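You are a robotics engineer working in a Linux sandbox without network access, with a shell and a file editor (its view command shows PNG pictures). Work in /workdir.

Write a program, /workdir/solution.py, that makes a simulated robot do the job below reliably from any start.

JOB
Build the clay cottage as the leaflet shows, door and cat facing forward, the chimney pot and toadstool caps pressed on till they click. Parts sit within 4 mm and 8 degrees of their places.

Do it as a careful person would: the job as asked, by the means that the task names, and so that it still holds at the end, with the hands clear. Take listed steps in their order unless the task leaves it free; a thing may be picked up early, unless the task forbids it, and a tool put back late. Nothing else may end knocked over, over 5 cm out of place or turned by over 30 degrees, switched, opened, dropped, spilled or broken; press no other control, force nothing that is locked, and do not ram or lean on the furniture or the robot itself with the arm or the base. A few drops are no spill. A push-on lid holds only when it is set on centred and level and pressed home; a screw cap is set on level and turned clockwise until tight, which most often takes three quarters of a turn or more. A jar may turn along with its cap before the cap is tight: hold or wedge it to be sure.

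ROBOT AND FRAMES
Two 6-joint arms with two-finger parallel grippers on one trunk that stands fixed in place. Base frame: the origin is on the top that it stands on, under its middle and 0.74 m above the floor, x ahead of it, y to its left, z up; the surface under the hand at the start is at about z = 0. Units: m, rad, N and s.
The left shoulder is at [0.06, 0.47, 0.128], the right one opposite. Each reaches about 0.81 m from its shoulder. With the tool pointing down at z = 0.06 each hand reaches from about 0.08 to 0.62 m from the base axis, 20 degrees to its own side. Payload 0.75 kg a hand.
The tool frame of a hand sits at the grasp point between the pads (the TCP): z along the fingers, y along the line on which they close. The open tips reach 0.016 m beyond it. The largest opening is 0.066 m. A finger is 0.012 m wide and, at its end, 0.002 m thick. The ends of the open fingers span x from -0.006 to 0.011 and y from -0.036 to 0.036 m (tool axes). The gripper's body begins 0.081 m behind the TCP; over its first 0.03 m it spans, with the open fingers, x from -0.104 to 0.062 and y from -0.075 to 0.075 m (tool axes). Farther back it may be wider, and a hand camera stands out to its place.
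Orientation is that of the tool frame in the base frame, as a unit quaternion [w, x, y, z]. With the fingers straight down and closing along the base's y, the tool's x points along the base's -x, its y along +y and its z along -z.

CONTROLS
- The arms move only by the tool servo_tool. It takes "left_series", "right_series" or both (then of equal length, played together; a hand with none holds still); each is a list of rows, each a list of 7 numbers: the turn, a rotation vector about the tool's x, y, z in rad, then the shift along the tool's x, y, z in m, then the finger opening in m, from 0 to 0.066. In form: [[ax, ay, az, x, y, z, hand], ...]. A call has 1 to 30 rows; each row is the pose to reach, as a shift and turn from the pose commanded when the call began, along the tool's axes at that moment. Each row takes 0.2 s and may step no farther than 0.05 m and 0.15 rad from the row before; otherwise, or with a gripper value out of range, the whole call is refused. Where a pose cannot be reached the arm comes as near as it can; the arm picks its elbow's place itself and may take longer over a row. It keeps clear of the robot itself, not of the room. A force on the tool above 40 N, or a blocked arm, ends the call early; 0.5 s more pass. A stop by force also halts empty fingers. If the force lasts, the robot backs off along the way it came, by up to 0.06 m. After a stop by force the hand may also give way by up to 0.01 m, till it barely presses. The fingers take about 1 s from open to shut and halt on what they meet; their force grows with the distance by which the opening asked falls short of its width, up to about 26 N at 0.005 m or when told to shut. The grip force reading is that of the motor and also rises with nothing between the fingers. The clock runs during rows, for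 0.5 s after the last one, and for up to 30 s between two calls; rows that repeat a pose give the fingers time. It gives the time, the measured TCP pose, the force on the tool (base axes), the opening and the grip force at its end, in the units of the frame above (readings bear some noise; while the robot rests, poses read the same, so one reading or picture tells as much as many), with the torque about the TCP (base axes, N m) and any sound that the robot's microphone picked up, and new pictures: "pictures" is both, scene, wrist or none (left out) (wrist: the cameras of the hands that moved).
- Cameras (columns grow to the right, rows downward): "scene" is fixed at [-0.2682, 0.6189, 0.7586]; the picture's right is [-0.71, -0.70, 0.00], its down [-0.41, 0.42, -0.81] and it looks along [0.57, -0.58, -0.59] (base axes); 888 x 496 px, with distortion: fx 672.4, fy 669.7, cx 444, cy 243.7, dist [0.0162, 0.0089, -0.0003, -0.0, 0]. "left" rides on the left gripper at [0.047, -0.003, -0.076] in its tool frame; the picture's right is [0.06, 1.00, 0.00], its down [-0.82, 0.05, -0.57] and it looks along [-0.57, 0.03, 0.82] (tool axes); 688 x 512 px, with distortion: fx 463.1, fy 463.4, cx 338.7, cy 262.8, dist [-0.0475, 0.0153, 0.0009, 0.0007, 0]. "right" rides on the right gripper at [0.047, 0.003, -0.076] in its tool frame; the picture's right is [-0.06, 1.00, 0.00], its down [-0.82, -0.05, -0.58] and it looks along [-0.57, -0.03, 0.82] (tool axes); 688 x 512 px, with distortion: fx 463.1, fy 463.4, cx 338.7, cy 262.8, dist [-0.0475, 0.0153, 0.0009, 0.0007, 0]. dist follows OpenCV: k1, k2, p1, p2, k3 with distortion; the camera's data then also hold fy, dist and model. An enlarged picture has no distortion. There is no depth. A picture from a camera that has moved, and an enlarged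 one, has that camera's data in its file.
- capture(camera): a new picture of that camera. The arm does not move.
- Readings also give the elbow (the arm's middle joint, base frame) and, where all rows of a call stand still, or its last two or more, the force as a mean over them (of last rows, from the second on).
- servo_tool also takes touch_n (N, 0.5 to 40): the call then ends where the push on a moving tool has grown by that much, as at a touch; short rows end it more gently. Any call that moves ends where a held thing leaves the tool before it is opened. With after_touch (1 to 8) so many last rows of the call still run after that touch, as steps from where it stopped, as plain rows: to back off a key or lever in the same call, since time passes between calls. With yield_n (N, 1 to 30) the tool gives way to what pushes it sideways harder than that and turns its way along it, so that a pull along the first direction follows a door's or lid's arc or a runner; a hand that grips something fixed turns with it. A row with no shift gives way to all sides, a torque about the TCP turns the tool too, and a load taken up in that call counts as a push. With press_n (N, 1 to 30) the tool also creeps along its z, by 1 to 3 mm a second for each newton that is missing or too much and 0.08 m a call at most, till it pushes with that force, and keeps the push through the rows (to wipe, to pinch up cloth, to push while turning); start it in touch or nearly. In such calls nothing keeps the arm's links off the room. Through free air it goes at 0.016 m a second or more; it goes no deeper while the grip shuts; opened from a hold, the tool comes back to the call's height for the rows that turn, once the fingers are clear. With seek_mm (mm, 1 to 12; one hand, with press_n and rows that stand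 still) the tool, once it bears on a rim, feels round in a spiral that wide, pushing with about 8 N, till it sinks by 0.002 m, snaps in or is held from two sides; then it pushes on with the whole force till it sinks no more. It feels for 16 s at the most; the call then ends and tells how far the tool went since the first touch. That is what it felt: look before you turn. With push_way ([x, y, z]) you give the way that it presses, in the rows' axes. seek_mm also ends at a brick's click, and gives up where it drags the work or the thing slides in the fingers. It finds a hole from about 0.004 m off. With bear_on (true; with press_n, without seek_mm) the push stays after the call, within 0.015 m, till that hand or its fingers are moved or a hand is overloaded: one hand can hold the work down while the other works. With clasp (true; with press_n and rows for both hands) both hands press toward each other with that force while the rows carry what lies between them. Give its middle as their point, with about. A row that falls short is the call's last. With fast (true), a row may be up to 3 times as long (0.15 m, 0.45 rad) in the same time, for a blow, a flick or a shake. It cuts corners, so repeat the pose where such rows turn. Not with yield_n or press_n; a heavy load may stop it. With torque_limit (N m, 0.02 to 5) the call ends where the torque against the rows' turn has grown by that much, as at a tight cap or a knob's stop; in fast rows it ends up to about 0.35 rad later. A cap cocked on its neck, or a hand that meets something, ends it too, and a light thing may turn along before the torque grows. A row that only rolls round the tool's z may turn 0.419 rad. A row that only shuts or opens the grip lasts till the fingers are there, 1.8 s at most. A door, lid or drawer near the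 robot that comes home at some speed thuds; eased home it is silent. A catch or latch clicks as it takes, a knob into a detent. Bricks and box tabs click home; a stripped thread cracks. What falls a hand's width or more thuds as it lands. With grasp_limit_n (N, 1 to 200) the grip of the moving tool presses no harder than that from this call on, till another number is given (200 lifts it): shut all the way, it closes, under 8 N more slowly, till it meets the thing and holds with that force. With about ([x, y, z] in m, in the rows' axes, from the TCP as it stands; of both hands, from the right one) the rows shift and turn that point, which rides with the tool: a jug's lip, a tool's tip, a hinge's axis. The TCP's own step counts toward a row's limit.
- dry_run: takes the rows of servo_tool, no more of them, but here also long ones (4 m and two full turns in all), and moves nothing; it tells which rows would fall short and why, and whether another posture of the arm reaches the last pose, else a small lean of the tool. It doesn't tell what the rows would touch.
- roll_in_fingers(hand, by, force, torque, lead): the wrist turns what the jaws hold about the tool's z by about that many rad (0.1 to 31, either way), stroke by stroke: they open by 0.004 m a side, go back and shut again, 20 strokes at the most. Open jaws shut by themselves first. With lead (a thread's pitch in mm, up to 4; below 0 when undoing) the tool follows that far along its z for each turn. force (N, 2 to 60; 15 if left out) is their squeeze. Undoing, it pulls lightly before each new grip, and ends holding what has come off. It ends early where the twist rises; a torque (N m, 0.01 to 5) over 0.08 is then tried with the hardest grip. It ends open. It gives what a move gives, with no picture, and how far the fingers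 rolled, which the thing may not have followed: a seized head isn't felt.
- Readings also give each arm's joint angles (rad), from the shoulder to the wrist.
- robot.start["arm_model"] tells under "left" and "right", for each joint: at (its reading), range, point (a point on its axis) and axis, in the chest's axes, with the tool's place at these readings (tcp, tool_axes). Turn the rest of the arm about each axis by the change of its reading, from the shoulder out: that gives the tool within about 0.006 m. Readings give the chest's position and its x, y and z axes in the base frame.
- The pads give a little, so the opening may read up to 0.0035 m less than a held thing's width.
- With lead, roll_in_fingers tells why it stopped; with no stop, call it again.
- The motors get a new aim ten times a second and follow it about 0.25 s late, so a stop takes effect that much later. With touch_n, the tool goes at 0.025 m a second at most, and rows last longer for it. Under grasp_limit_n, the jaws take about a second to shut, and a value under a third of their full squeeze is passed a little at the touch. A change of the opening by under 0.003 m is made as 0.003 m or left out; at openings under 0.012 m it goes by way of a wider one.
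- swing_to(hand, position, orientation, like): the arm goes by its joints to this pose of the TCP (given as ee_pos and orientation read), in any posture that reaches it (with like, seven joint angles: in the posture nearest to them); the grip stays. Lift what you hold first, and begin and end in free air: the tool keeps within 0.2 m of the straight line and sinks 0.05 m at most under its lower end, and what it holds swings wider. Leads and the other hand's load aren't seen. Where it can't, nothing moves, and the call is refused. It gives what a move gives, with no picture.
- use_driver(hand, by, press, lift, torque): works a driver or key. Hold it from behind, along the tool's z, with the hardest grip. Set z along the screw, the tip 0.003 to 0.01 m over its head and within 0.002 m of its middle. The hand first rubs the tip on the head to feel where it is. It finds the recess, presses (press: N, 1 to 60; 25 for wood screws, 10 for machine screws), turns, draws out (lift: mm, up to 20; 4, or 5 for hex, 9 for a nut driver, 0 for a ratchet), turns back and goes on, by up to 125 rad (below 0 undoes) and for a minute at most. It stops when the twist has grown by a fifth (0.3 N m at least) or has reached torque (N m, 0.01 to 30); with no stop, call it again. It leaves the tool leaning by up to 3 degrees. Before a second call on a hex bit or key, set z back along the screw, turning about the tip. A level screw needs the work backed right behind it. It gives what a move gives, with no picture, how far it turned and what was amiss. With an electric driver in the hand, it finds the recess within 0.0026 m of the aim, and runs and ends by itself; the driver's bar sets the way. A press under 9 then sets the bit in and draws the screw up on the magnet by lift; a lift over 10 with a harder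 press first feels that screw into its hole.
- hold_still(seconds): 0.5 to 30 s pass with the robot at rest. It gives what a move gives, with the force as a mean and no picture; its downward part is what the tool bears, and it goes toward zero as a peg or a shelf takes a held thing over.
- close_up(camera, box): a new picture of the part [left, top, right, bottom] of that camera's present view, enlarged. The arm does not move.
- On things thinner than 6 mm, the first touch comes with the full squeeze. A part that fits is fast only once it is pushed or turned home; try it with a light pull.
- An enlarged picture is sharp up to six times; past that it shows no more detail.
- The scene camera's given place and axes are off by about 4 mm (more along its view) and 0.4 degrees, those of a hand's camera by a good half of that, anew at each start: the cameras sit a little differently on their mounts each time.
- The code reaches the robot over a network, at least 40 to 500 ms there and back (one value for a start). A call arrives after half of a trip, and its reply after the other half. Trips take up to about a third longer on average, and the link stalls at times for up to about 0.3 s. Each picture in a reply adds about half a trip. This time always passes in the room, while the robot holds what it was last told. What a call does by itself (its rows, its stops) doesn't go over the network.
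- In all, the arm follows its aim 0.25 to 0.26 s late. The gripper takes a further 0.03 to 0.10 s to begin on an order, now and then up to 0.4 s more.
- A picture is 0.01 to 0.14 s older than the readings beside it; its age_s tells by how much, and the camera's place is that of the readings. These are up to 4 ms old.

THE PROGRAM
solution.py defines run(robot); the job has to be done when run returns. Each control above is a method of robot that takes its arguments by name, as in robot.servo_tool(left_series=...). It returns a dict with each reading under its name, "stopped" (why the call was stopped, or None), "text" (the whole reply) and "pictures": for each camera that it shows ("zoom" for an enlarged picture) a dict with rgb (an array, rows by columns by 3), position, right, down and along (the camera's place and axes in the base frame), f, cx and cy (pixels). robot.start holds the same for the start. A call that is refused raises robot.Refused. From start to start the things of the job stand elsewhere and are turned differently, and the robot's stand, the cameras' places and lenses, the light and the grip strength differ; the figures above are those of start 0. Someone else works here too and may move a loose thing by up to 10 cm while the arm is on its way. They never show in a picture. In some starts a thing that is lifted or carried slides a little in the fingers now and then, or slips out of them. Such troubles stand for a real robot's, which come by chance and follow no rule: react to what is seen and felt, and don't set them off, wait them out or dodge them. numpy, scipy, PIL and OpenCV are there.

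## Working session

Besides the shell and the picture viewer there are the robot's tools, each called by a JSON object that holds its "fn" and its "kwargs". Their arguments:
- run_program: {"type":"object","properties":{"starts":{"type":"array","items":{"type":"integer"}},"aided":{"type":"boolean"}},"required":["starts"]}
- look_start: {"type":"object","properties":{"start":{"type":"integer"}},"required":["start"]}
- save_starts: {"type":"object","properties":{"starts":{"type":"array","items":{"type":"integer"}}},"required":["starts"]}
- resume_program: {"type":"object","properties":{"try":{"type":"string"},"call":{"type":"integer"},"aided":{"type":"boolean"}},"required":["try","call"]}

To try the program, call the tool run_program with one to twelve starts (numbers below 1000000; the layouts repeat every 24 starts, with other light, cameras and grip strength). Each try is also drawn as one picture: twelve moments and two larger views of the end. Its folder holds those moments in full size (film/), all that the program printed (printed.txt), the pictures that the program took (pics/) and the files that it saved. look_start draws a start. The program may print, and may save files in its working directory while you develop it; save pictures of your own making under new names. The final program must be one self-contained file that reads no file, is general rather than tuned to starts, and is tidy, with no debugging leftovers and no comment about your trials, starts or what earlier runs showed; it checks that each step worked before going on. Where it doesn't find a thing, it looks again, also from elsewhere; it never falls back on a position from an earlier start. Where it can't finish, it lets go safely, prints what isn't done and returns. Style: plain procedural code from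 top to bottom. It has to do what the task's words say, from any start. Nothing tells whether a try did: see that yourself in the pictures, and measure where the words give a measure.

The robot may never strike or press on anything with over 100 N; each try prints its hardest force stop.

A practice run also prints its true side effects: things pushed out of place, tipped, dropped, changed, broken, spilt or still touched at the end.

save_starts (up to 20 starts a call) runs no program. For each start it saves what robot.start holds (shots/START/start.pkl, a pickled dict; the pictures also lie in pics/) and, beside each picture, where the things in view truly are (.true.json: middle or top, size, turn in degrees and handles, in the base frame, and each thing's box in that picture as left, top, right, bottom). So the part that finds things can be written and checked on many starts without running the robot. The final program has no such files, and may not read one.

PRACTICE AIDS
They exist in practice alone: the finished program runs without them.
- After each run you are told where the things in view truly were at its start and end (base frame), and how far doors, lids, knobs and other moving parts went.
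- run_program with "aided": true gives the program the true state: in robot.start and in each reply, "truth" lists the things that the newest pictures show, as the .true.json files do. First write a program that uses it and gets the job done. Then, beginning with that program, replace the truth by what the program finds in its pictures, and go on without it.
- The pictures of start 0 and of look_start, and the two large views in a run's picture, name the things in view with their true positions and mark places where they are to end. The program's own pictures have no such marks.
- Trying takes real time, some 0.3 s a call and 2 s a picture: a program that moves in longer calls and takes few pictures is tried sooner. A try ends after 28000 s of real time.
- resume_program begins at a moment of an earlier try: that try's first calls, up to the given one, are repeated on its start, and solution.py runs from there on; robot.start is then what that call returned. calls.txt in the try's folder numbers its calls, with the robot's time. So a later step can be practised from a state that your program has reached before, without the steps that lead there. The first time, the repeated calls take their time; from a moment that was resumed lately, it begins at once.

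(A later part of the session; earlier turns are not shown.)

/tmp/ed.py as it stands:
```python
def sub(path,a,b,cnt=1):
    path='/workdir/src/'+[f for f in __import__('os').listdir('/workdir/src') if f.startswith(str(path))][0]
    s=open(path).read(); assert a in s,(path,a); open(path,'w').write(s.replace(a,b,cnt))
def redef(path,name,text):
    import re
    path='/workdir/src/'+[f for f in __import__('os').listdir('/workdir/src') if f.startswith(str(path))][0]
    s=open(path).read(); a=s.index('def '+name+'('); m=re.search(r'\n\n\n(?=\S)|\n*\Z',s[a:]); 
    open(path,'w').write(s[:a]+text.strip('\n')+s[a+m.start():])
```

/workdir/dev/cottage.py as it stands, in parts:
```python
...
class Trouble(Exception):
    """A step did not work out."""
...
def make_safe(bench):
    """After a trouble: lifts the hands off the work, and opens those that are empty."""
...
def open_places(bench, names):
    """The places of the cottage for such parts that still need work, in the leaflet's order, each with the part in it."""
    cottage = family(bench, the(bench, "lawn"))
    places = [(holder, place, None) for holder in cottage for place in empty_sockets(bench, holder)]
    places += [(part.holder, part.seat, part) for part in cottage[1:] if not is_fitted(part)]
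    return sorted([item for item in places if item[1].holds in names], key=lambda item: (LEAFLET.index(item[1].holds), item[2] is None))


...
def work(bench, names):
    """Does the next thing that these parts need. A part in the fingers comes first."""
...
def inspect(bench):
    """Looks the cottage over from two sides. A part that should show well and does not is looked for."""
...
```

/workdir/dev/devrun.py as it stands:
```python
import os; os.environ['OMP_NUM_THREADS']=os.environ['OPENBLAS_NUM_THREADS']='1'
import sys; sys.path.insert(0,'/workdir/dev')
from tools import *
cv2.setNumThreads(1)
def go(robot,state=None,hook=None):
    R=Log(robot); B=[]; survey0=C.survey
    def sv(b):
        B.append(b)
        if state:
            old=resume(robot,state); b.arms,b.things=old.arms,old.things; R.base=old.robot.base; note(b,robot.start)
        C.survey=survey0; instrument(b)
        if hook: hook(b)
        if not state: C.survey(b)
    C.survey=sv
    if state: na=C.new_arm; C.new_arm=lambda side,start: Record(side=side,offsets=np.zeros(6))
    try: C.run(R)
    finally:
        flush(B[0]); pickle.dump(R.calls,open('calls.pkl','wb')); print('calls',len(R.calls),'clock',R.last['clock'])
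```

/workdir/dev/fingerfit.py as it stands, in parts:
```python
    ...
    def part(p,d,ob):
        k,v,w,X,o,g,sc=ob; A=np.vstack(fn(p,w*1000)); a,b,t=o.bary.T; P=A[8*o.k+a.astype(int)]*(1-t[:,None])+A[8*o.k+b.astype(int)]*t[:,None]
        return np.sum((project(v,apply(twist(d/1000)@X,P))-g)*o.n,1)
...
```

```bash
cd /workdir; cat src/6_plans.py src/8_job.py
```

```text
# ---------------------------------------------------------------- grips and free ways

def grips(height, width, headings, tilts, cost=0.0, at=(0, 0), rolls=(0,)):
    """Ways to hold a part: the tool's pose in the part's frame, with the fingertips at this height."""
    return [Record(width=width * MM, cost=cost + (tilt / 25) ** 2, leeway=0.0,
                   tool=shift(at[0] * MM, at[1] * MM, height * MM) @ turn("z", heading * DEG) @ turn("y", np.pi - tilt * DEG)
                   @ turn("z", roll * DEG) @ shift(*-PINCH))
            for heading, tilt, roll in product(headings, tilts, rolls)]


TAKING_GAP, LEAVING_GAP = 0.012, 0.008  # how much wider than a part the fingers open
EASY_CARRY = 12
TABLE_SPOTS = [np.array([x, y, 0]) for x in np.arange(0.10, 0.46, 0.015) for y in np.arange(-0.36, 0.14, 0.015)]
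TILTS = (0, -10, 10, -20, 20, -30, 30)
GRIPS = {
    "light": grips(13.5, 38, [0], TILTS[:5]),
    "log": grips(46, 14, [0], TILTS),
    "wall": grips(59, 6, [0], TILTS),
    "door": grips(59, 6, [0, 180], TILTS),
    "roof": grips(46, 12, [0, 180], TILTS, at=(1, 0)),
    "pot": grips(13, 17.8, [0], (-75, -65, -55, -45), -4) + grips(13, 17.8, [0], (-110, -90), -7) + grips(13, 17.8, [0], TILTS[:3] + (45, 55)),
    "stem": grips(25, 14, [0], TILTS),
    "cap": grips(2.5, 32, [0], TILTS[:5]),
    "cat": grips(20, 19.7, [90, 270], TILTS),
    "fence": grips(29, 43.7, [90], TILTS + (-40, 40)),
}
SLANTS = (-45, 45, -55, 55, -35, 35, -90, 90)
SPARE_GRIPS = {  # for a part that lies awkwardly or has fallen over
    "light": grips(11, 38, [0], SLANTS),
    "log": grips(46, 14, [0], SLANTS),
    "wall": grips(52, 52, [90], SLANTS),
    "door": grips(52, 52, [90, 270], SLANTS),
    "roof": [],
    "pot": grips(13, 17.8, [0], (70, 90, 110, -135, 135), -7) + grips(13, 26, [0], [90], -7, rolls=(-90, 90)),
    "stem": grips(25, 14, [0], SLANTS),
    "cap": [],
    "cat": grips(20, 19.7, [90, 270], SLANTS) + grips(26, 18, [0, 180], SLANTS + TILTS, 2, (0, -0.5)),
    "fence": grips(29, 43.7, [90], SLANTS[:4] + SLANTS[6:]),
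}

ROBOT_SKIN = skin([solid(rod(0, 0, 0, 38, 50), "black"), solid(rod(0, 0, 38, 85, 38), "black"),
                   solid(np.vstack([ring(0, 0, 60, 27), ring(-110, 0, 480, 27)]), "black")]
                  + [solid(rod(60, y, low, high, radius), "black")
                     for y in (-470, 470) for low, high, radius in ((0, 22, 108), (22, 85, 72), (85, 170, 55))], 0.012)
# The controller keeps a hand off the arms' feet and the trunk: a point of the tool, one of the robot, and about their least distance.
GUARDS = np.array([[*point, 60, y, 13, least] for y in (-470, 470) for point, least in (((0, 30, -25), 152), ((0, -30, -25), 152), ((-20, 0, -150), 215))]
                  + [[-10, 0, -65, x, 0, z, 120] for x, z in ((0, 50), (-55, 170))]) * MM
HAND_SKIN = skin(fingers(WIDE_OPEN) + GRIPPER_BODY, 0.015)


def obstacles(bench, *ignored):
    """Points on all that the hand must stay clear of."""
    return np.vstack([ROBOT_SKIN] + [apply(pose_of(thing), thing.kind.skin) for thing in bench.things
                                     if not thing.lost and not any(thing is other for other in ignored)])


def other_arm(bench, arm):
    return bench.arms["left" if arm.side == "right" else "right"]


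def around_arm(bench, arm):
    """The obstacles for a hand on its way, among them the other hand."""
    return np.vstack([obstacles(bench, *(family(bench, arm.load) if arm.load else ())), apply(other_arm(bench, arm).local, HAND_SKIN)])


def hand_shape(opening, load=None):
    """The solids of the hand, each with the room that it needs beyond that of the fingertips."""
    solids = [(body, np.eye(4), room * MM) for body, room in zip(fingers(opening) + GRIPPER_BODY, (0, 0, 2, 2, 2, 2, 3, 3, 3, 6))]
    return solids + [(body, load.local, 0) for body in (load.kind.solids if load else []) if not body.flat]


def guard_room(tool):
    """How far the hand is from where the controller stops it, give or take 15 mm."""
    return np.min(norm(apply(tool, GUARDS[:, :3]) - GUARDS[:, 3:6], axis=1) - GUARDS[:, 6])


def clearance(tool, shape, points):
    """About how far the hand is from the table, the robot's guards and the points, up to 30 mm."""
    least = min(0.03, guard_room(tool) + 0.018)
    points = apply(inv(tool), points[np.sum((points - apply(tool, -0.07 * UP)) ** 2, 1) < 0.22 ** 2])
    for body, pose, room in shape:
        least = min(least, apply(tool @ pose, body.points)[:, 2].min() + 0.003 - room)
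        near = points[np.sum((points - apply(pose, body.centre)) ** 2, 1) < (body.radius + 0.03) ** 2]
        if len(near):
            least = min(least, (apply(inv(pose), near) @ body.planes[:, :3].T + body.planes[:, 3]).max(1).min() - room)
    return least


def stance_cost(arm, tool, shape, points, leeway=0.0):
    """How awkward it is to work with the tool at this pose, and to come and go."""
    glance = (tool @ arm.mount)[2, 2]
    if tool[2, 2] > 0.01 or glance > 0.05:
        return np.inf
    poses = [tool, tool @ shift(z=-0.02), tool @ shift(z=-0.05), moved(tool, 0.02 * UP), moved(tool, 0.05 * UP)]
    angles = [inverse(arm.side, pose) for pose in poses + [moved(tool, min(0.1, 0.19 - tool[2, 3]) * UP)]]
    room, stretch = min(joint_room(q - arm.offsets) for q in angles), max(1.05 - angles[4][2], 0)
    if room < 0.06 or stretch > 0.4 or np.ptp(angles, axis=0).max() > 1:
        return np.inf
    gap = min(clearance(pose, shape, points) for pose in poses) - leeway
    if gap < 0.0015:
        return np.inf
    failures = sum(norm(pose[:3, 3] - tool[:3, 3]) < 0.12 and np.sum(pose[:3, :3] * tool[:3, :3]) > 2.88 for pose in arm.failures)
    cramped = 0.012 / gap + 0.35 / room + 80 * stretch ** 2 + 300 * max(0.012 - guard_room(tool), 0)
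    return cramped + 0.05 * angles[0][5] ** 2 + 8 * max(glance + 0.4, 0) + 8 * failures


def best_stance(arm, sort, pose, tool, shape, points, leeway=0.0):
    """The cost and the equivalent pose of the part at which a grip is least awkward. The fingers close about level."""
    poses = [pose @ spin for spin in variants(sort) if abs((pose @ spin @ tool)[2, 1]) < (0.7 if sort.symmetry else 0.14)]
    return min(((stance_cost(arm, pose @ tool, shape, points, leeway), pose) for pose in poses), key=lambda item: item[0], default=(np.inf, pose))


def seat_pose(holder, place):
    """Where a part comes to rest when it is put in a place."""
    return place.seat if holder is None else moved(pose_of(holder) @ place.seat, place.tight * UP)


def standoff(arm, poses, shape, points):
    """The first of these poses that is well clear of everything, or else the last that the arm reaches."""
    poses = [pose for pose in poses if joint_room(inverse(arm.side, pose) - arm.offsets) > 0.03] or poses[:1]
    return next((pose for pose in poses if clearance(pose, shape, points) > 0.012), poses[-1])


def stances(part, pose, options, points, gap):
    """The cost and the part's equivalent pose for each pair of arm and grip that can work at a pose."""
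    found = []
    for arm, grip in options:
        if norm(pose[:3, 3] - SHOULDER[arm.side]) < 0.8:
            cost, spun = best_stance(arm, part.kind, pose, grip.tool, hand_shape(grip.width + gap), points, grip.leeway)
            found += [Record(arm=arm, grip=grip, cost=cost, spin=inv(pose) @ spun)] if cost < np.inf else []
    return found


def best_carry(part, known, pose, points, gap):
    """The cheapest of the stances known for one end of a carry, counting its other end at this pose too."""
    carries = [Record(**{**vars(one), "cost": one.grip.cost + one.cost + other.cost})
               for one in known for other in stances(part, pose, [(one.arm, one.grip)], points, gap)]
    return min(carries, key=lambda carry: carry.cost, default=None)


def free_spots(part, points, spots=TABLE_SPOTS):
    """Some of these spots on which a part would stand clear of the points, those that both hands reach first."""
    needed, ranked, chosen = norm(part.kind.points[:, :2], axis=1).max() + 0.012, [], []
    for spot in spots:
        room = norm(points[(points[:, 2] > spot[2] + 0.005) & (points[:, 2] < 0.2), :2] - spot[:2], axis=1).min() - needed
        reach = max(norm(spot[:2] - shoulder[:2]) for shoulder in SHOULDER.values())
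        ranked += [(reach - min(room, 0.03), spot)] if room > 0 else []
    for _, spot in sorted(ranked, key=lambda item: item[0]):
        if len(chosen) < 8 and all(norm(spot - other) > 0.035 for other in chosen):
            chosen.append(spot)
    return chosen


def table_stops(part, points, rests, spots=TABLE_SPOTS):
    return [(None, Record(seat=moved(rest, spot), depth=0, tight=0, floor=spot[2])) for spot in free_spots(part, points, spots) for rest in rests]


def stopovers(bench, part, points):
    """Free places where a part can wait for another grip or hand, the handiest first: holders and sockets."""
    fitting = ("door", "wall") if part.name in ("door", "wall") else ("fence", "door", "wall") if part.name == "fence" else (part.name,)
    stops = [(store, place) for store in bench.things if store.name in STORES for place in empty_sockets(bench, store) if place.holds in fitting]
    if part.name in ("door", "wall", "fence", "log"):
        return stops
    on_rack = [apply(pose_of(the(bench, "rack")), np.array([0, y, 0.016])) for y in (-0.08, -0.06, -0.04) if part.name == "roof"]
    return table_stops(part, points, resting_poses(part.name, False), TABLE_SPOTS + on_rack)


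def present_hold(part):
    grip = Record(tool=inv(part.local), width=part.width, cost=0.0, leeway=-0.002)
    return Record(arm=part.holder, grip=grip, cost=0.0)


def by_stopovers(part, taking, leaving, stops, points):
    """Routes from these stances through a stopover to those: each one's cost and first carry, and where that goes."""
    routes = []
    for tried, (store, stop) in enumerate(stops if taking and leaving else ()):
        if tried >= 6 and any(route.cost < EASY_CARRY + tried / 2 for route in routes):
            break
        second = best_carry(part, leaving, seat_pose(store, stop), points, TAKING_GAP)
        first = second and best_carry(part, taking, seat_pose(store, stop), points, LEAVING_GAP)
        routes += [Record(cost=first.cost + second.cost + 2, carry=first, holder=store, place=stop)] if first else []
    return routes


def plan_step(bench, part, holder, place, avoid=None):
    """The next carry of a part toward its place: straight there, or to a stopover, or round where it lies."""
    points, goal, routes = obstacles(bench, part), seat_pose(holder, place), []
    for choice in (GRIPS[part.name], GRIPS[part.name] + SPARE_GRIPS[part.name]):
        options = list(product(bench.arms.values(), choice))
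        taking = [present_hold(part)] if is_held(bench, part) else stances(part, pose_of(part), options, points, TAKING_GAP)
        direct = best_carry(part, taking, goal, points, LEAVING_GAP)
        routes += [Record(cost=direct.cost, carry=direct, holder=holder, place=place)] if direct else []
        if not direct or direct.cost > EASY_CARRY or place is avoid:
            routes += by_stopovers(part, taking, stances(part, goal, options, points, LEAVING_GAP), stopovers(bench, part, points), points)
        if any(route.cost < 2 * EASY_CARRY for route in routes):
            break
    if not routes and pose_of(part)[2, 2] < 0.7:
        ends = (stances(part, seat_pose(*stop), options, points, LEAVING_GAP) for stop in stopovers(bench, part, points))
        rests = [rest for rest in resting_poses(part.name, True) if rest[2, 2] < 0.7]
        routes = by_stopovers(part, taking, next(filter(None, ends), []), table_stops(part, points, rests), points)
    if not routes:
        raise Trouble("no hand can carry the " + part.name + " to its place")
    best = min(routes, key=lambda route: route.cost + 100 * (route.place is avoid))
    return best.carry, best.holder, best.place


def travel(bench, arm, goal):
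    """Takes the hand to a pose in free air, over the things that are in the way."""
    shape, points = hand_shape(arm.asked if not arm.load else arm.opening, arm.load), around_arm(bench, arm)
    ends = [inverse(arm.side, pose) for pose in (arm.local, goal)]
    margin = min(0.018, *[clearance(pose, shape, points) - 0.002 for pose in (arm.local, goal)])
    ways = [[]]
    for height in (0.10, 0.13, 0.16, 0.19, 0.22, 0.26, 0.30):
        raised = [inverse(arm.side, moved(pose, (height - pose[2, 3]) * UP)) for pose in (arm.local, goal) if pose[2, 3] < height - 0.01]
        ways.append([np.clip(q, JOINT_LOW + 0.06, JOINT_HIGH - 0.06) for q in raised])
    ways += [way[:1] + [np.array([(ends[0][0] + ends[1][0]) / 2, -0.35, 1.75, 0, 1.7, (ends[0][5] + ends[1][5]) / 2])] + way[1:] for way in ways[3:]]
    for way in ways:
        legs = list(zip([ends[0]] + way, way + [ends[1]]))
        steps = (a + (b - a) * part for a, b in legs for part in np.linspace(0, 1, int(np.abs(b - a).max() / 0.05) + 3))
        if all(clearance(forward(arm.side, q), shape, points) > margin for q in steps):
            arm.parked = False
            try:
                for _, q in legs:
                    swing(bench, arm, forward(arm.side, q))
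                return
            except bench.robot.Refused:
                if q is ends[1]:
                    break
    arm.failures.append(goal)
    raise NoWay("there is no free way for the " + arm.side + " hand")


# ---------------------------------------------------------------- the job

# The leaflet's order, in three stages. The cottage is looked over after each.
STAGES = (("light", "log", "door", "wall"), ("roof", "pot"), ("stem", "cap", "cat", "fence"))
LEAFLET = sum(STAGES, ())


def make_safe(bench):
    """After a trouble: lifts the hands off the work, and opens those that are empty."""
    for arm in bench.arms.values():
        if not arm.load and arm.asked == 0:
            set_fingers(bench, arm, arm.opening + TAKING_GAP)
        if arm.local[2, 3] < 0.17:
            glide(bench, arm, moved(arm.local, 0.045 * UP), 0.008, free=False)
        if not arm.load and arm.asked < WIDE_OPEN:
            set_fingers(bench, arm, WIDE_OPEN)


def carry(bench, part, holder, place):
    """Takes a part one step toward its place: there, or to a stopover."""
    if is_held(bench, part):
        check_grip(part.holder)
        if not part.steady:
            examine(bench, part.holder)
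    elif part.name in OTHER_WAYS and part.holder is None and not part.known_way_round:
        check_way_round(bench, part)
    plan, store, stop = plan_step(bench, part, holder, place, part.misfits[-1] if len(part.misfits) > 3 else None)
    if not is_held(bench, part):
        if part.name == "roof" and stop is place:
            scout(bench, plan.arm, holder, place)
        pick(bench, part, plan)
    part.misfits.append(stop)
    if put(bench, part, store, stop):
        part.misfits = []


def is_fitted(part):
    in_cottage = part.seat is not None and base_of(part).name == "lawn"
    return in_cottage and not out_of_place(part, part.local) and (part.clicked or not part.seat.tight)


def open_places(bench, names):
    """The places of the cottage for such parts that still need work, in the leaflet's order, each with the part in it."""
    cottage = family(bench, the(bench, "lawn"))
    places = [(holder, place, None) for holder in cottage for place in empty_sockets(bench, holder)]
    places += [(part.holder, part.seat, part) for part in cottage[1:] if not is_fitted(part)]
    return sorted([item for item in places if item[1].holds in names], key=lambda item: (LEAFLET.index(item[1].holds), item[2] is None))


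def next_part(bench, name):
    parts = [thing for thing in bench.things if thing.name == name and base_of(thing).name != "lawn"]
    return min(parts, key=lambda part: (not is_held(bench, part), norm(middle_of(part) - SHOULDER["right"])))


def work(bench, names):
    """Does the next thing that these parts need. A part in the fingers comes first."""
    held = [arm.load for arm in bench.arms.values() if arm.load]
    for thing in bench.things:
        if thing.lost and thing.holder is None:
            find(bench, thing)
    places = [item for item in open_places(bench, [held[0].name]) if item[2] is None] if held else open_places(bench, names)
    for holder, place, part in places[:1]:
        if part is None:
            carry(bench, next_part(bench, place.holds), holder, place)
        elif not out_of_place(part, part.local):
            press(bench, part)
        elif part.name == "roof":
            centre_roof(bench, part)
        else:
            carry(bench, part, holder, place)


def inspect(bench):
    """Looks the cottage over from two sides. A part that should show well and does not is looked for."""
    lawn = the(bench, "lawn")
    arm, parts = nearer_arm(bench, middle_of(lawn)), family(bench, lawn)[1:]
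    park(bench, other_arm(bench, arm))
    fits, roofs = [], []
    for around in (-60, 60):
        view = look_at(bench, arm, middle_of(lawn) + 0.03 * UP, 0.3, around)
        update_base(bench, view, lawn)
        fits.append([observe_part(bench, view, part) for part in parts])
        roofs.append([part.local for part in parts if part.name == "roof"])
    for first, second in zip(*roofs):
        the(bench, "roof").local = between(first, second, 0.5)
    for part, views in zip(parts, zip(*fits)):
        if not any(map(good, views)) and any(fit and fit.share > 0.5 for fit in views):
            confirm(bench, arm, part)


def build(bench, names):
    """Works until a look at the cottage shows all these parts in place, and tries again after troubles."""
    troubles = 0
    for _ in range(80):
        try:
            if not open_places(bench, names):
                inspect(bench)
                if not open_places(bench, names):
                    return
            work(bench, names)
        except Trouble as trouble:
            print("Trying again, because", trouble)
            troubles += 1
            if troubles > 30:
                break
            with suppress(Trouble):
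                make_safe(bench)
    raise Trouble("the tries are used up")


def set_down(bench, arm):
    """Puts the hand's load down at a stopover or, failing that, on the nearest free spot of the table."""
    part, points = arm.load, obstacles(bench, arm.load)
    for store, stop in stopovers(bench, part, points)[:20]:
        with suppress(Trouble):
            if arm.load is None or put(bench, part, store, stop):
                return
    if arm.load:
        spot = min(free_spots(part, points), key=lambda spot: norm(spot - middle_of(part)))
        travel(bench, arm, pointing(spot + 0.12 * UP, bearing(arm, spot)))
        glide(bench, arm, moved(arm.local, -apply(pose_of(part), part.kind.points)[:, 2].min() * UP), 0.005, free=False)
        lose(part)
        let_go(bench, arm, part)


def clear_hands(bench):
    for arm in sorted(bench.arms.values(), key=lambda arm: arm.load is None):
        with suppress(Trouble, bench.robot.Refused):
            make_safe(bench)
            if arm.load:
                set_down(bench, arm)
        with suppress(Trouble, bench.robot.Refused):
            park(bench, arm)


def run(robot):
    bench = Record(robot=robot, arms={side: new_arm(side, robot.start) for side in SHOULDER}, things=[], clicks=0)
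    note(bench, robot.start)
    try:
        survey(bench)
        for stage in range(len(STAGES)):
            build(bench, sum(STAGES[:stage + 1], ()))
        print("The cottage is built.")
    except (Trouble, robot.Refused) as trouble:
        undone = [part.name for part in bench.things if part.name in LEAFLET and not is_fitted(part)] + missing(bench)
        print("Stopping, because", trouble)
        print("Not done:", ", ".join(name for name in undone if name in LEAFLET) or "the last check")
    clear_hands(bench)
```

```bash
cd /workdir; cat src/7_handling.py
```

```text
# ---------------------------------------------------------------- taking stock

KIT = {"lawn": 1, "rack": 1, "stand": 1, "roof": 1, "leaflet": 1, "cap": 2, "cat": 1, "pot": 1, "light": 1, "stem": 2}
# Where each camera looks to see its side of the table: x, y, distance, heading and tilt.
SURVEY = {
    "left": [(0.43, 0.22, 0.36, -10, -5), (0.40, 0.02, 0.36, -45, 0), (0.24, 0.08, 0.30, -110, -10),
             (0.10, 0.16, 0.34, -70, -20), (0.24, 0.10, 0.28, -20, 5)],
    "right": [(0.42, -0.46, 0.36, 0, -15), (0.38, -0.31, 0.34, 50, -15), (0.22, -0.42, 0.32, -15, -20), (0.18, -0.31, 0.30, 70, -10),
              (0.05, -0.24, 0.34, 120, -15), (0.23, -0.13, 0.32, 100, 5), (0.22, 0.03, 0.34, 65, 10), (0.28, -0.17, 0.30, 10, -20),
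              (0.44, -0.14, 0.36, 45, 0)],
}


def viewpoint(arm, target, distance, heading, tilt):
    """The pose of the tool from which its camera sees a point just above the gap between the fingers."""
    tool = pointing((0, 0, 0), heading, tilt)
    return moved(tool, target - apply(tool @ arm.mount, np.array([0, -0.14, 1]) * distance))


def bearing(arm, point):
    return np.arctan2(*(point - SHOULDER[arm.side])[1::-1])


def park(bench, arm):
    if not arm.parked:
        travel(bench, arm, pointing((0.28, SHOULDER[arm.side][1], 0.26)))
        arm.parked = True


def look_at(bench, arm, target, distance=0.3, around=0):
    """A picture of a point, taken from about so many degrees round from the arm's own side."""
    shape, points = hand_shape(WIDE_OPEN, arm.load), around_arm(bench, arm)
    options = product(range(-120, 121, 20), range(-20, 50, 10))
    for heading, tilt in sorted(options, key=lambda option: abs(option[0] - around) / 2 + abs(option[1] + 10)):
        tool = viewpoint(arm, target, distance, bearing(arm, target) + heading * DEG, tilt * DEG)
        if joint_room(inverse(arm.side, tool) - arm.offsets) > 0.1 and clearance(tool, shape, points) > 0.025:
            with suppress(NoWay):
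                travel(bench, arm, tool)
                return snap(bench, arm)
    raise NoWay("the " + arm.side + " camera cannot look there")


def nearer_arm(bench, point):
    return bench.arms["left" if point[1] > 0.08 else "right"]


def missing(bench):
    return [name for name, count in KIT.items() if sum(thing.name == name for thing in bench.things) < count]


def survey(bench):
    views, sightings = [], []
    for side, arm in bench.arms.items():
        calibrate_mount(arm, view_of(arm, bench.robot.start["pictures"][side]))
        for x, y, distance, heading, tilt in SURVEY[side]:
            swing(bench, arm, viewpoint(arm, np.array([x, y, 0]), distance, heading * DEG, tilt * DEG))
            views.append(snap(bench, arm))
        swing(bench, arm, pointing((0.28, SHOULDER[side][1], 0.26)))
    for name, count in KIT.items():
        take_stock(bench, views, name, count, sightings)
    for around, side in product((70, -70), ("right", "left")):
        for x, y, *_ in SURVEY[side]:
            if missing(bench):
                park(bench, other_arm(bench, bench.arms[side]))
                views.append(look_at(bench, bench.arms[side], np.array([x, y, 0]), 0.3, around))
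                for name in missing(bench):
                    take_stock(bench, views[-1:], name, KIT[name], sightings)
    if set(missing(bench)) - {"leaflet"}:
        raise Trouble("not found: " + ", ".join(missing(bench)))
    calibrate(bench, sightings)


def find(bench, thing):
    """Looks for a thing that is not where it was: first around that place, then all over the table."""
    last, members = middle_of(thing) * [1, 1, 0], family(bench, thing)
    solids = assembly(bench, thing)
    for member in members:
        member.lost = True
    looks = [(nearer_arm(bench, last).side, last, around) for around in (0, 70, -70)]
    looks += [(side, np.array([x, y, 0]), 0) for side in SURVEY for x, y, *_ in SURVEY[side]]
    for side, target, around in looks:
        arm = bench.arms[side]
        park(bench, other_arm(bench, arm))
        fits = [(view, fit) for view in [look_at(bench, arm, target, 0.34, around)] for fit in search(bench, view, thing.name, solids)]
        if fits:
            view, fit = max(fits, key=lambda item: item[1].score)
            thing.local, thing.floor, thing.known_way_round = on_table(view.pose @ fit.seen, thing.kind), 0.0, False
            for member in members:
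                member.lost = False
            return
    raise Trouble("the " + thing.name + " is nowhere to be seen")


# ---------------------------------------------------------------- picking and placing

PRESSING = {"pot": (0.026, 0.013), "cap": (0.0168, 0.006)}  # the height at which the fingertips bear, and their opening
OTHER_WAYS = {  # turns about its middle after which a part looks much the same from afar
    "pot": [turn("x", np.pi)], "cat": [turn("z", k * np.pi / 2) for k in (1, 2, 3)], "roof": [turn("z", np.pi)]}


def check_way_round(bench, part):
    """Takes a close look at a loose part, and turns its pose round if it then suits the picture better."""
    arm = nearer_arm(bench, middle_of(part))
    park(bench, other_arm(bench, arm))
    view = look_at(bench, arm, middle_of(part), 0.21 + part.kind.radius)
    update_base(bench, view, part)
    view = enlarge(bench, view, middle_of(part), 2.5) if part.kind.radius < 0.04 else view
    poses = [part.local @ shift(*part.kind.centre) @ flip @ shift(*-part.kind.centre) for flip in [np.eye(4)] + OTHER_WAYS[part.name]]
    fits = [track(view, inv(view.pose) @ pose, part.kind.solids, doubt(view, pose, 1.5, 6) + spread(0, 0, 0, 2, 2, 0), in_front(bench, view, part))
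            for pose in poses]
    if not any(fits):
        raise Trouble("the " + part.name + " cannot be made out")
    part.local, part.known_way_round = view.pose @ max(filter(None, fits), key=lambda fit: fit.score + colour_match(view, fit.seen, part.kind.solids) / 2).seen, True


def check_grip(arm):
    """Makes sure that the load is still between the fingers; if not, it is lost somewhere below them."""
    part = arm.load
    if arm.opening < part.width - 0.004:
        lose(part)
        arm.load = None
        raise Trouble("the " + part.name + " has left the fingers")


def check_load(bench, view):
    """Makes sure that the part is still in the fingers, and lies in them as it did."""
    part = view.arm.load
    check_grip(view.arm)
    if not observe_load(bench, view) and part.alarms < 3:
        part.alarms, part.steady = part.alarms + 1, False
        raise Trouble("the " + part.name + " may have slid in the fingers")


def examine(bench, arm):
    """Holds the load up to the other hand's camera, which sees from the side how it lies in the fingers."""
    other, side = other_arm(bench, arm), np.sign(SHOULDER[arm.side][1])
    for x, y in ((0.25, 0.05), (0.33, 0.12), (0.18, 0.08)):
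        park(bench, other)
        place = np.array([x, y * side, 0.22])
        travel(bench, arm, pointing(place, bearing(other, place) - side * np.pi / 2))
        travel(bench, other, viewpoint(other, middle_of(arm.load), 0.19 + arm.load.kind.radius, bearing(other, place), 35 * DEG))
        own, side_view = snap(bench, arm), snap(bench, other)
        check_grip(arm)
        if measure_load(bench, own, side_view):
            break
    arm.load.steady = True
    park(bench, other)


def update_base(bench, view, base):
    """Brings a thing on the table up to date from a picture, in which it has to show about where it was."""
    fit = locate(bench, view, base)
    if not good(fit):
        fit = max(filter(None, (fit, locate(bench, view, base, 7, 6))), key=lambda fit: fit.score, default=None)
    if good(fit) or (fit and fit.score > 0.17 and (base.name in STORES or is_small(base.kind))):
        base.local = view.pose @ fit.seen
    elif fit is None and view.arm.load and base.name == "lawn":
        witness(bench, view.arm, base)
    elif base.name not in STORES:
        lose(base)
        raise Trouble("the " + base.name + " is not where it was")


def witness(bench, arm, base):
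    """Has the other hand's camera check that a thing which this hand's load hides is still in its place."""
    view = look_at(bench, other_arm(bench, arm), middle_of(base), 0.33)
    fit = locate(bench, view, base, 3, 2)
    if not good(fit) or norm(apply(view.pose @ fit.seen, base.kind.centre) - middle_of(base)) > 0.006:
        lose(base)
        raise Trouble("the " + base.name + " is not where it was")


def sight(bench, view, thing):
    """Brings the hand's load, a thing and what carries that thing up to date; tells whether the thing showed."""
    arm = view.arm
    if arm.load:
        check_load(bench, view)
    if thing is None:
        return True
    base = base_of(thing)
    if arm.load and arm.load.name == "roof":
        if base.name == "lawn":
            witness(bench, arm, base)
        return True
    update_base(bench, view, base)
    if thing.name == "pot" and thing.holder:
        observe_part(bench, view, thing.holder)
    return thing is base or good(observe_part(bench, view, thing))


def confirm(bench, arm, part):
    """Makes sure that a part is where it was put, if need be from other sides."""
    if not sight(bench, snap(bench, arm), part):
        if not any(sight(bench, look_at(bench, arm, middle_of(part), 0.24, around), part) for around in (0, 70, -70)):
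            lose(part)
            raise Trouble("the " + part.name + " is not where it was put")


def scout(bench, arm, holder, place):
    """Looks at a place with the empty hand that is going to bring a part there."""
    park(bench, other_arm(bench, arm))
    set_fingers(bench, arm, WIDE_OPEN)
    update_base(bench, look_at(bench, arm, seat_pose(holder, place)[:3, 3] - 0.04 * UP, 0.23), base_of(holder))


def miss(arm, goal, point):
    """Where a point of the tool is, as against its place when the tool is at the goal."""
    return apply(arm.local, point) - apply(goal, point)


def grasp(bench, part, plan):
    """Looks at a part from close by and shuts the fingers on it."""
    arm, grip = plan.arm, plan.grip
    park(bench, other_arm(bench, arm))
    if arm.asked < WIDE_OPEN:
        set_fingers(bench, arm, WIDE_OPEN)
    planned = pose_of(part) @ plan.spin @ grip.tool
    travel(bench, arm, standoff(arm, [planned @ shift(z=-back) for back in np.arange(0.04, 0.12, 0.01)], hand_shape(WIDE_OPEN), obstacles(bench)))
    sight(bench, snap(bench, arm), part)
    spin = min(variants(part.kind, 360), key=lambda spin: norm((pose_of(part) @ spin @ grip.tool - planned)[:3, :3]))
    tool = pose_of(part) @ spin @ grip.tool
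    if norm(untwist(inv(planned) @ tool) / [0.012, 0.012, 0.012, 0.3, 0.3, 0.3]) > 1:
        raise Trouble("the " + part.name + " lies otherwise than expected")
    set_fingers(bench, arm, grip.width + TAKING_GAP)
    glide(bench, arm, tool @ shift(z=-0.028))
    for _ in range(3):
        glide(bench, arm, tool @ shift(z=-0.012), 0.008)
        glide(bench, arm, tool, 0.004)
        if norm(miss(arm, tool, PINCH)) < 0.0014:
            break
    if norm(miss(arm, tool, PINCH)) > 0.003:
        arm.failures.append(tool)
        raise Trouble("something keeps the fingers from the " + part.name)
    set_fingers(bench, arm, 0)
    if abs(arm.opening + 0.001 - grip.width) > 0.003:
        arm.failures.append(tool)
        lose(part)
        raise Trouble("the fingers have missed the " + part.name)
    part.local = part.taken = moved(inv(grip.tool), -(tool[:3, :3].T @ miss(arm, tool, PINCH)) * [1, 0, 1])
    part.holder, part.seat, part.width, part.steady, part.alarms, arm.load = arm, None, grip.width, True, 0, part


def pick(bench, part, plan):
    arm, depth = plan.arm, part.seat.depth if part.seat else 0
    grasp(bench, part, plan)
    glide(bench, arm, moved(arm.local, (depth + 0.008) * UP), 0.005, free=False)
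    glide(bench, arm, moved(arm.local, 0.025 * UP))
    sight(bench, snap(bench, arm), None)


def check_way_down(arm, over, height):
    if miss(arm, over(height), arm.load.local[:3, 3])[2] > 0.0042:
        arm.load.steady, arm.trim = False, np.zeros(6)
        raise Trouble("something is in the way of the " + arm.load.name)


def descend(bench, arm, over):
    """Takes the held part down to 11 mm over its place; it passes what stands round that place only if it is well in line."""
    foot = arm.load.local[:3, 3]
    top = miss(arm, over(0), foot)[2]
    for again in range(4):
        glide(bench, arm, over(top - 0.006), 0.004)
        if norm(miss(arm, over(0), foot)[:2]) < 0.0015 or again == 3:
            break
        glide(bench, arm, over(top + 0.002), 0.004)
    for height in [top - drop for drop in (0.016, 0.026) if top - drop > 0.03] + [0.011]:
        glide(bench, arm, over(height), 0.007)
        check_way_down(arm, over, height)


def line_up(bench, arm, over, aside, tries):
    """Brings the held part to 2 mm over its place, anew while it is too far to the side."""
    foot = arm.load.local[:3, 3]
    for again in range(tries):
        if miss(arm, over(0), foot)[2] < 0.008:
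            glide(bench, arm, moved(over(0.011), aside), 0.003, free=again > 0)
        for height in (0.0055, 0.002):
            glide(bench, arm, moved(over(height), aside), 0.002)
            check_way_down(arm, over, height)
        if norm(miss(arm, moved(over(0), aside), foot)[:2]) < 0.0008 + 0.0001 * again:
            break


def sink(bench, arm, over, aside, full):
    """Pushes the held part down step by step, until it is in by the full depth or jams."""
    for depth in np.minimum((0.0035, 0.006, 0.0085, 0.0105, 0.012), full + 0.001):
        glide(bench, arm, moved(over(-depth), aside), 0.0013, free=False)
        reached = -miss(arm, over(0), arm.load.local[:3, 3])[2]
        if reached > full - 0.0017 or depth - reached > 0.0028:
            break


def lower(bench, arm, over, place):
    """Lowers the held part into its place. If it jams it tries a little aside, then feels round. Tells whether it is in."""
    foot, aside, clicks = arm.load.local[:3, 3], np.zeros(3), bench.clicks
    for attempt in ("straight", "aside", "feeling"):
        if attempt == "feeling":
            glide(bench, arm, over(max(off[2], 0) + 0.002), 0.002, free=False)
            seek(bench, arm)
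        else:
            line_up(bench, arm, over, aside, 4 if place.depth else 1)
            sink(bench, arm, over, aside, place.depth)
        check_grip(arm)
        off = miss(arm, over(0), foot)
        if bench.clicks > clicks or not place.depth or (0.55 * place.depth < -off[2] < place.depth + place.tight + 0.004 and norm(off[:2]) < 0.008):
            return True
        aside = -0.0006 * unit(off * [1, 1, 0])
    return False


def let_go(bench, arm, part):
    """Opens the fingers a little, draws them back and opens them wide."""
    arm.load = None
    set_fingers(bench, arm, part.width + LEAVING_GAP)
    glide(bench, arm, arm.local @ shift(z=-0.015), 0.005, free=False)
    glide(bench, arm, arm.local @ shift(z=-0.035), free=False)
    set_fingers(bench, arm, WIDE_OPEN)


def spin_for(bench, part, holder, place):
    """The turn about its axis with which the held part goes best into a place."""
    hold = present_hold(part)
    found = stances(part, seat_pose(holder, place), [(hold.arm, hold.grip)], obstacles(bench, part), LEAVING_GAP)
    if not found:
        raise Trouble("the " + part.name + " cannot be put there as it is held")
    return found[0].spin


def put(bench, part, holder, place):
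    """Lines the held part up over a place by sight, lowers it in and lets go; tells whether it went in."""
    arm, spin, clicks = part.holder, spin_for(bench, part, holder, place), bench.clicks

    def over(height):
        return moved(seat_pose(holder, place) @ spin, (place.depth + height) * UP) @ inv(part.local)

    park(bench, other_arm(bench, arm))
    hovers = [over(height) for height in np.arange(0.04, 0.1, 0.01)]
    travel(bench, arm, standoff(arm, hovers, hand_shape(arm.opening, part), obstacles(bench, *family(bench, part))))
    sight(bench, snap(bench, arm), holder)
    descend(bench, arm, over)
    sight(bench, snap(bench, arm), holder)
    if not lower(bench, arm, over, place):
        glide(bench, arm, moved(arm.local, 0.015 * UP), 0.004, free=False)
        glide(bench, arm, hovers[0], 0.008, free=False)
        part.steady = False
        return False
    if place.depth:
        part.clicked = bench.clicks > clicks
        part.holder, part.local, part.seat = holder, moved(place.seat, place.tight * (not part.clicked) * UP) @ spin, place
    else:
        part.holder, part.local, part.floor = None, seat_pose(holder, place) @ spin, place.floor
    let_go(bench, arm, part)
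    confirm(bench, arm, part)
    return True


def centre_roof(bench, roof):
    """Lifts the roof by a little and sets it down in the middle of the house."""
    lawn, place = roof.holder, roof.seat
    options = stances(roof, pose_of(roof), list(product(bench.arms.values(), GRIPS["roof"])), obstacles(bench, roof), TAKING_GAP)
    if not options:
        raise Trouble("no hand can reach the roof")
    plan = min(options, key=lambda plan: plan.cost + plan.grip.cost)
    grasp(bench, roof, plan)
    arm, goal = plan.arm, seat_pose(lawn, place) @ inv(roof.local)
    glide(bench, arm, moved(arm.local, 0.003 * UP), 0.001, free=False)
    for _ in range(4):
        for height in (0.0045, 0.0015):
            glide(bench, arm, moved(goal, height * UP), 0.001)
        if norm(miss(arm, goal, PINCH)[:2]) < 0.0007:
            break
    glide(bench, arm, moved(goal, -0.0005 * UP), 0.001, free=False)
    roof.holder, roof.local, roof.seat = lawn, place.seat, place
    let_go(bench, arm, roof)
    confirm(bench, arm, roof)


def looks_home(bench, arm, part):
    """Tells from the side whether a part that was pressed has gone home."""
    view = look_at(bench, arm, middle_of(part), 0.22)
    sight(bench, view, part.holder)
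    raised, home = [fit_part(bench, view, part, moved(part.seat.seat, lift * UP), SNUG) for lift in (part.seat.tight, 0)]
    return good(home) and home.score > (raised.score if raised else 0) + 0.15


def press(bench, part):
    """Presses a part down with the fingertips, harder and harder, until it clicks."""
    height, opening = PRESSING[part.name]
    options = list(product(bench.arms.values(), grips(height / MM, opening / MM, [0], TILTS)))
    plan = min(stances(part, pose_of(part), options, obstacles(bench, part), 0), key=lambda plan: plan.cost + 3 * plan.grip.cost, default=None)
    if plan is None:
        raise Trouble("no hand can press on the " + part.name)
    arm, tool, clicks = plan.arm, pose_of(part) @ plan.spin @ plan.grip.tool, bench.clicks
    park(bench, other_arm(bench, arm))
    travel(bench, arm, moved(tool, 0.04 * UP))
    if not sight(bench, snap(bench, arm), part):
        confirm(bench, arm, part)
        travel(bench, arm, moved(tool, 0.04 * UP))
    set_fingers(bench, arm, opening)
    tool = moved(tool, apply(pose_of(part), height * UP) - apply(tool, PINCH))
    for gap in (0.02, 0.009, 0.003):
        glide(bench, arm, moved(tool, gap * UP), gap / 2)
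    glide(bench, arm, moved(tool, -0.0015 * UP), 0.0015, free=False)
    start, lever = inverse(arm.side, arm.aim), jacobian(arm.side, arm.q)
    for force in range(3, 43, 3):
        start = start - np.linalg.solve(lever, np.r_[0.6 * miss(arm, tool, PINCH)[:2].clip(-0.001, 0.001), 0, 0, 0, 0]) * (force < 16)
        reply = play(bench, arm, [forward(arm.side, start - lever[2] / STIFFNESS * (force - rest)) for rest in (2, 1, 0, 0)])
        if bench.clicks > clicks or reply[arm.side + "_wrist_force"][2] > 34:
            break
    play(bench, arm, [forward(arm.side, start - lever[2] / STIFFNESS * force * k / 6) for k in range(5, -1, -1)])
    glide(bench, arm, moved(arm.local, 0.04 * UP), 0.008, free=False)
    set_fingers(bench, arm, WIDE_OPEN)
    part.clicked = bench.clicks > clicks or looks_home(bench, arm, part)
    part.local = moved(part.seat.seat, part.seat.tight * (not part.clicked) * UP)
    confirm(bench, arm, part)
```

```bash
cd /workdir; cat dev/ed.py; cat dev/tools.py; cat dev/brief.sh; cat src/build.py
```

```text
def sub(path,a,b,cnt=1):
    path='/workdir/src/'+[f for f in __import__('os').listdir('/workdir/src') if f.startswith(str(path))][0]
    s=open(path).read(); assert a in s,(path,a); open(path,'w').write(s.replace(a,b,cnt))
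def redef(path,name,text):
    import re
    path='/workdir/src/'+[f for f in __import__('os').listdir('/workdir/src') if f.startswith(str(path))][0]
    s=open(path).read(); a=s.index('def '+name+'('); m=re.search(r'\n\n\n(?=\S)|\n*\Z',s[a:]); 
    open(path,'w').write(s[:a]+text.strip('\n')+s[a+m.start():])
import sys,pickle,glob,json,time; sys.path.insert(0,'/workdir/dev')
import cottage as C
from cottage import *
np.set_printoptions(linewidth=220,precision=2,suppress=True)
def draw(view,items,scale=1,box=None,others=()):
    im=np.clip(view.rgb,0,255).astype(np.uint8)[:,:,::-1].copy(); x0,y0=(box or (0,0))[:2]
    if box: im=im[box[1]:box[3],box[0]:box[2]]
    im=cv2.resize(im,None,fx=scale,fy=scale,interpolation=cv2.INTER_CUBIC if scale>1 else cv2.INTER_AREA)
    for i,(X,m) in enumerate(items):
        o=outline(view,X,m,[it for j,it in enumerate(items) if j!=i]+list(others),spacing=5/scale)
        for u,s in zip((project(view,apply(X,o.points))-[x0,y0]+.5)*scale-.5,o.inner): cv2.circle(im,tuple(np.int32(u.clip(-1e4,1e4)*16)),10,(255,255,0) if s else (255,0,255),-1,cv2.LINE_AA,4)
    return im
def overlay(bench,view,scale=1,box=None): return draw(view,[(inv(view.pose)@pose_of(t),shape_of(bench,t)) for t in bench.things],scale,box)
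def sheet(ims,cols,path='/workdir/v/a.png'):
    H,W=max(i.shape[0] for i in ims),max(i.shape[1] for i in ims); ims=[np.pad(i,((0,H-i.shape[0]),(0,W-i.shape[1]),(0,0))) for i in ims]
    while len(ims)%cols: ims.append(ims[0]*0)
    cv2.imwrite(path,np.vstack([np.hstack(ims[i:i+cols]) for i in range(0,len(ims),cols)]))
def heading(p): return np.degrees(np.arctan2(p[1,0],p[0,0]) if abs(p[2,2])>.7 else np.arctan2(p[1,2],p[0,2]))
def truth(start):
    out={}
    for f in glob.glob(f'/workdir/shots/{start%24}/pics/*.true.json'):
        for t in json.load(open(f))['things']: out[(t['name'],tuple(t['centre']))]=t
    return list(out.values())
class Log:
    """robot proxy: records calls"""
    def __init__(s,r): s.r=r; s.start=r.start; s.Refused=r.Refused; s.calls=[]; s.last=r.start; s.base=0
    def __getattr__(s,n):
        f=getattr(s.r,n)
        def g(**k):
            try: r=f(**k)
            except s.Refused as e: s.calls.append((n,k,{'refused':str(e)})); say('   REFUSED #%d'%(len(s.calls)+s.base),n,e); raise
            s.calls.append((n,k,{a:b for a,b in r.items() if a!='pictures'}))
            if 'clock' in r: s.last=r
            if r.get('stopped'): say('   STOPPED #%d'%(len(s.calls)+s.base),n,r['stopped'],r.get('heard'))
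            return r
        return g
def mkbench(robot):
    b=Record(robot=Log(robot),arms={s:new_arm(s,robot.start) for s in('left','right')},things=[],clicks=0); note(b,robot.start); return b
def save(bench,path):
    pickle.dump((bench.arms,bench.things,len(bench.robot.calls)),open(path,'wb'))
def mm(x): return (np.asarray(x)*1000).round(2)
def named(b,n): return [t for t in b.things if t.name==n]
# ---- dev logging: wraps module functions
import functools,os
LOG=[]; PICS=[]
def say(*a):
    with open('log.txt','a') as f: print(*a,file=f)
def fs(f): return 'None' if not f else 's%.2f n%d sh%.2f st%.1f'%(f.score,f.count,f.share,f.stray)
def wrap(name,after=None,before=None):
    f=getattr(C,name); f=getattr(f,'orig',f)
    def g(*a,**k):
        x=before(*a,**k) if before else None
        r=f(*a,**k)
        if after: after(r,x,*a,**k)
        return r
    g.orig=f; setattr(C,name,g); globals()[name]=g
def dpose(a,b):
    d=untwist(inv(a)@b); return '%s %s'%((d[:3]*1e3).round(1),np.degrees(d[3:]).round(1))
def instrument(b,pics=True):
    os.makedirs('ov',exist_ok=True); os.makedirs('st',exist_ok=True); n=lambda: len(b.robot.calls)+b.robot.base
    wrap('locate',lambda r,x,bench,view,t,*a: say('    obs',t.name,fs(r),r and dpose(t.local,view.pose@r.seen),a or ''))
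    wrap('observe_part',lambda r,x,bench,view,t: say('    part',t.name,fs(r),dpose(x,t.local)),lambda bench,view,t:t.local.copy())
    TR=[]
    wrap('track',lambda r,x,*a,**k:(TR.append(r),TR.__delitem__(slice(0,-12))))
    FL=[]
    wrap('fit_load',lambda r,x,*a:(FL.append(r),FL.__delitem__(slice(0,-30))))
    def ol(r,x,bench,view):
        p=view.arm.load; say('    load',p.name,r,'w%.1f'%(view.arm.opening*1e3),*['| %.2f %s'%(f[0],dpose(p.taken,f[1])) for f in FL[x:]])
    wrap('observe_load',ol,lambda *a:FL.clear() or 0)
    wrap('measure_load',lambda r,x,bench,own,side: say('    SIDE',own.arm.load.name,r,dpose(x,own.arm.load.taken),[round(f[0],2) for f in FL[:1]+FL[-4:]]),lambda bench,own,side:FL.clear() or own.arm.load.taken.copy())
    wrap('inspect',lambda r,x,bench: say('  INSPECTED',[(p.name,mm(offset(p,p.local)[:3]).round(1).tolist(),round(norm(offset(p,p.local)[3:])/DEG,1)) for p in family(bench,the(bench,'lawn'))[1:] if norm(offset(p,p.local))>1e-4]),lambda bench:say('  inspect #%d'%n()))
    wrap('survey',lambda r,x,bench: say('survey',[(t.name,mm(middle_of(t))[:2].round().tolist(),round(heading(t.local))) for t in b.things if t.holder is None]))
    wrap('check_way_round',lambda r,x,bench,t: say('    WAY',t.name,dpose(x,t.local),[f and round(f.score,2) for f in TR[-1-len(OTHER_WAYS[t.name]):]]),lambda bench,t:t.local.copy())
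    def gl(r,x,bench,arm,goal,stride=.02,free=True,**k):
        p=arm.load.local[:3,3] if arm.load else PINCH
        say('      glide #%d'%n(),'free' if free else 'TOUCH','by',(1e3*(apply(goal,p)-apply(x,p))).round(1),'miss',(1e3*miss(arm,goal,p)).round(1),'F',r[arm.side+'_wrist_force'],r['stopped'] or '')
    wrap('glide',gl,lambda bench,arm,*a,**k:arm.local.copy())
    def sn(r,x,bench,arm):
        r.n=n(); say('   snap #%d'%r.n,arm.side); flush(b); PICS.append(r)
    wrap('snap',sn)
    wrap('plan_step',lambda r,x,bench,part,*a: say(' plan',part.name,r[0].arm.side,'cost %.1f'%r[0].cost,'grip',np.degrees(np.arccos(-r[0].grip.tool[2,2])).round(),'to',r[1] and r[1].name,mm(r[2].seat[:3,3]),'cpu %.1f'%(time.process_time()-x)),lambda *a:time.process_time())
    wrap('examine',None,lambda bench,arm: say('  examine #%d'%n()))
    for name in ('pick','put','press','find','centre_roof'): wrap(name,None,lambda bench,part,*a,name=name: say('  %s %s #%d t=%.0f'%(name,part.name,n(),b.robot.last['clock'])))
    wrap('seek',lambda r,x,bench,arm: say('   SEEK',mm(arm.local[:3,3]-x),[l for l in bench.robot.last['text'].split('\n') if 'first touch' in l]),lambda bench,arm:arm.local[:3,3].copy())
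    wrap('lower',lambda r,x,*a: say('   lower',r))
    C.print=lambda *a: say(' TROUBLE #%d'%n(),*a[1:]) if a[0].startswith('Trying') else (say(*a),print(*a))
    def br(bench,names): flush(b); save(b,'st/%d.pkl'%n()); say('BRING',[p[1].holds for p in open_places(b,names)[:1]],'#%d'%n())
    wrap('work',None,br)
    def pl(r,x,bench,arm,aims,**k):
        extra=[l for l in r['text'].split('\n') if any(w in l.lower() for w in('click','thud','sound','heard','short','crack','slip'))]
        if extra: say('      TEXT #%d'%n(),extra)
        if sys._getframe(2).f_code.co_name=='press': say('      push #%d'%n(),mm(apply(arm.local,PINCH)),r[arm.side+'_wrist_force'],r[arm.side+'_moment'],r['stopped'] or '')
    wrap('play',pl)
    sight0=C.sight
    def sg(*a):
        try: return sight0(*a)
        finally: flush(b)
    C.sight=sg
def flush(b):
    while PICS:
        v=PICS.pop()
        if b.things:
            dump((Record(**{**vars(v),'maps':{},'rgb':v.rgb.clip(0,255).astype(np.uint8),'free':v.free.astype(np.uint8)}),b.arms,b.things),'ov/%d.pkl'%v.n)
class P(pickle.Pickler):
    def persistent_id(s,o): return IDS.get(id(o))
class U(pickle.Unpickler):
    def persistent_load(s,k): return KINDS[k[0]] if len(k)==1 else KINDS[k[0]].sockets[k[1]]
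IDS={id(k):(n,) for n,k in KINDS.items()}; IDS.update({id(s):(n,i) for n,k in KINDS.items() for i,s in enumerate(k.sockets)})
def dump(o,path):
    with open(path,'wb') as f: P(f).dump(o)
def load(path):
    o=U(open(path,'rb')).load()
    for x in o:
        if isinstance(x,dict):
            for a in x.values(): vars(a).setdefault('failures',[])
    return o
def save(bench,path): dump((bench.arms,bench.things),path)
def resume(robot,path):
    arms,things=load(path)
    for a in arms.values(): a.name='hand'; a.parked=getattr(a,'parked',False); a.trim=a.trim if a.trim.ndim==1 else np.zeros(6)
    for t in things:
        for k,x in dict(floor=0.,known_way_round=False,clicked=t.seat is not None,misfits=[]).items(): vars(t).setdefault(k,x)
    b=Record(robot=Log(robot),arms=arms,things=things,clicks=0); b.robot.base=int(os.path.basename(path)[:-4]); return b
def loadview(path):
    v,arms,things=load(path); v.rgb=v.rgb.astype(np.float32); v.free=v.free.astype(np.float32); v.shade=0.
    for a in arms.values(): a.parked=getattr(a,'parked',False)
    return Record(arms=arms,things=things),v
#!/bin/bash
# brief.sh RUN : short account of each try
for d in /workdir/runs/$1_start*; do echo "== $(basename $d) picks $(grep -c '^  pick' $d/log.txt) seeks $(grep -c SEEK $d/log.txt) misfits $(grep -c 'lower False' $d/log.txt) last: $(grep BRING $d/log.txt | tail -1)"; grep "TROUBLE\|^  find" $d/log.txt | sed 's/ TROUBLE //; s/the //g' | tr '\n' ';' | cut -c1-${2:-500}; echo; grep -v "^Trying\|^inspect" $d/printed.txt | tail -3 | cut -c1-300; done
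import glob,os
d=os.path.dirname(os.path.abspath(__file__))
open(d+'/../dev/cottage.py','w').write(''.join(open(f).read() for f in sorted(glob.glob(d+'/[0-9]_*.py'))).rstrip()+'\n')
```

```bash
cd /workdir; cat > /tmp/e.py <<'EOF'
import sys; sys.path.insert(0,'/workdir/dev')
from ed import *
redef(8,'build','''
def build(bench, names):
    """Works until a look at the cottage shows all these parts in place, and tries again after troubles."""
    troubles = []
    for _ in range(100):
        try:
            if not open_places(bench, names):
                inspect(bench)
                if not open_places(bench, names):
                    return
            work(bench, names)
            troubles = []
        except Trouble as trouble:
            troubles.append(str(trouble))
            if troubles.count(str(trouble)) > 4:
                raise
            print("Trying again, because", trouble)
            with suppress(Trouble):
                make_safe(bench)
    raise Trouble("the tries are used up")
''')
sub(6,'''    if not routes:
        raise Trouble("no hand can carry the "''','''    if not routes:
        part.lost = part.holder is None
        raise Trouble("no hand can carry the "''')
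EOF
python3 /tmp/e.py; python3 src/build.py
cat > solution.py <<'EOF'
import sys; sys.path.insert(0,'/workdir/dev')
import devrun
def run(robot): devrun.go(robot)
EOF
python3 -c "
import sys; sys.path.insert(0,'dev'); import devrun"
```

```text
(no output)
```

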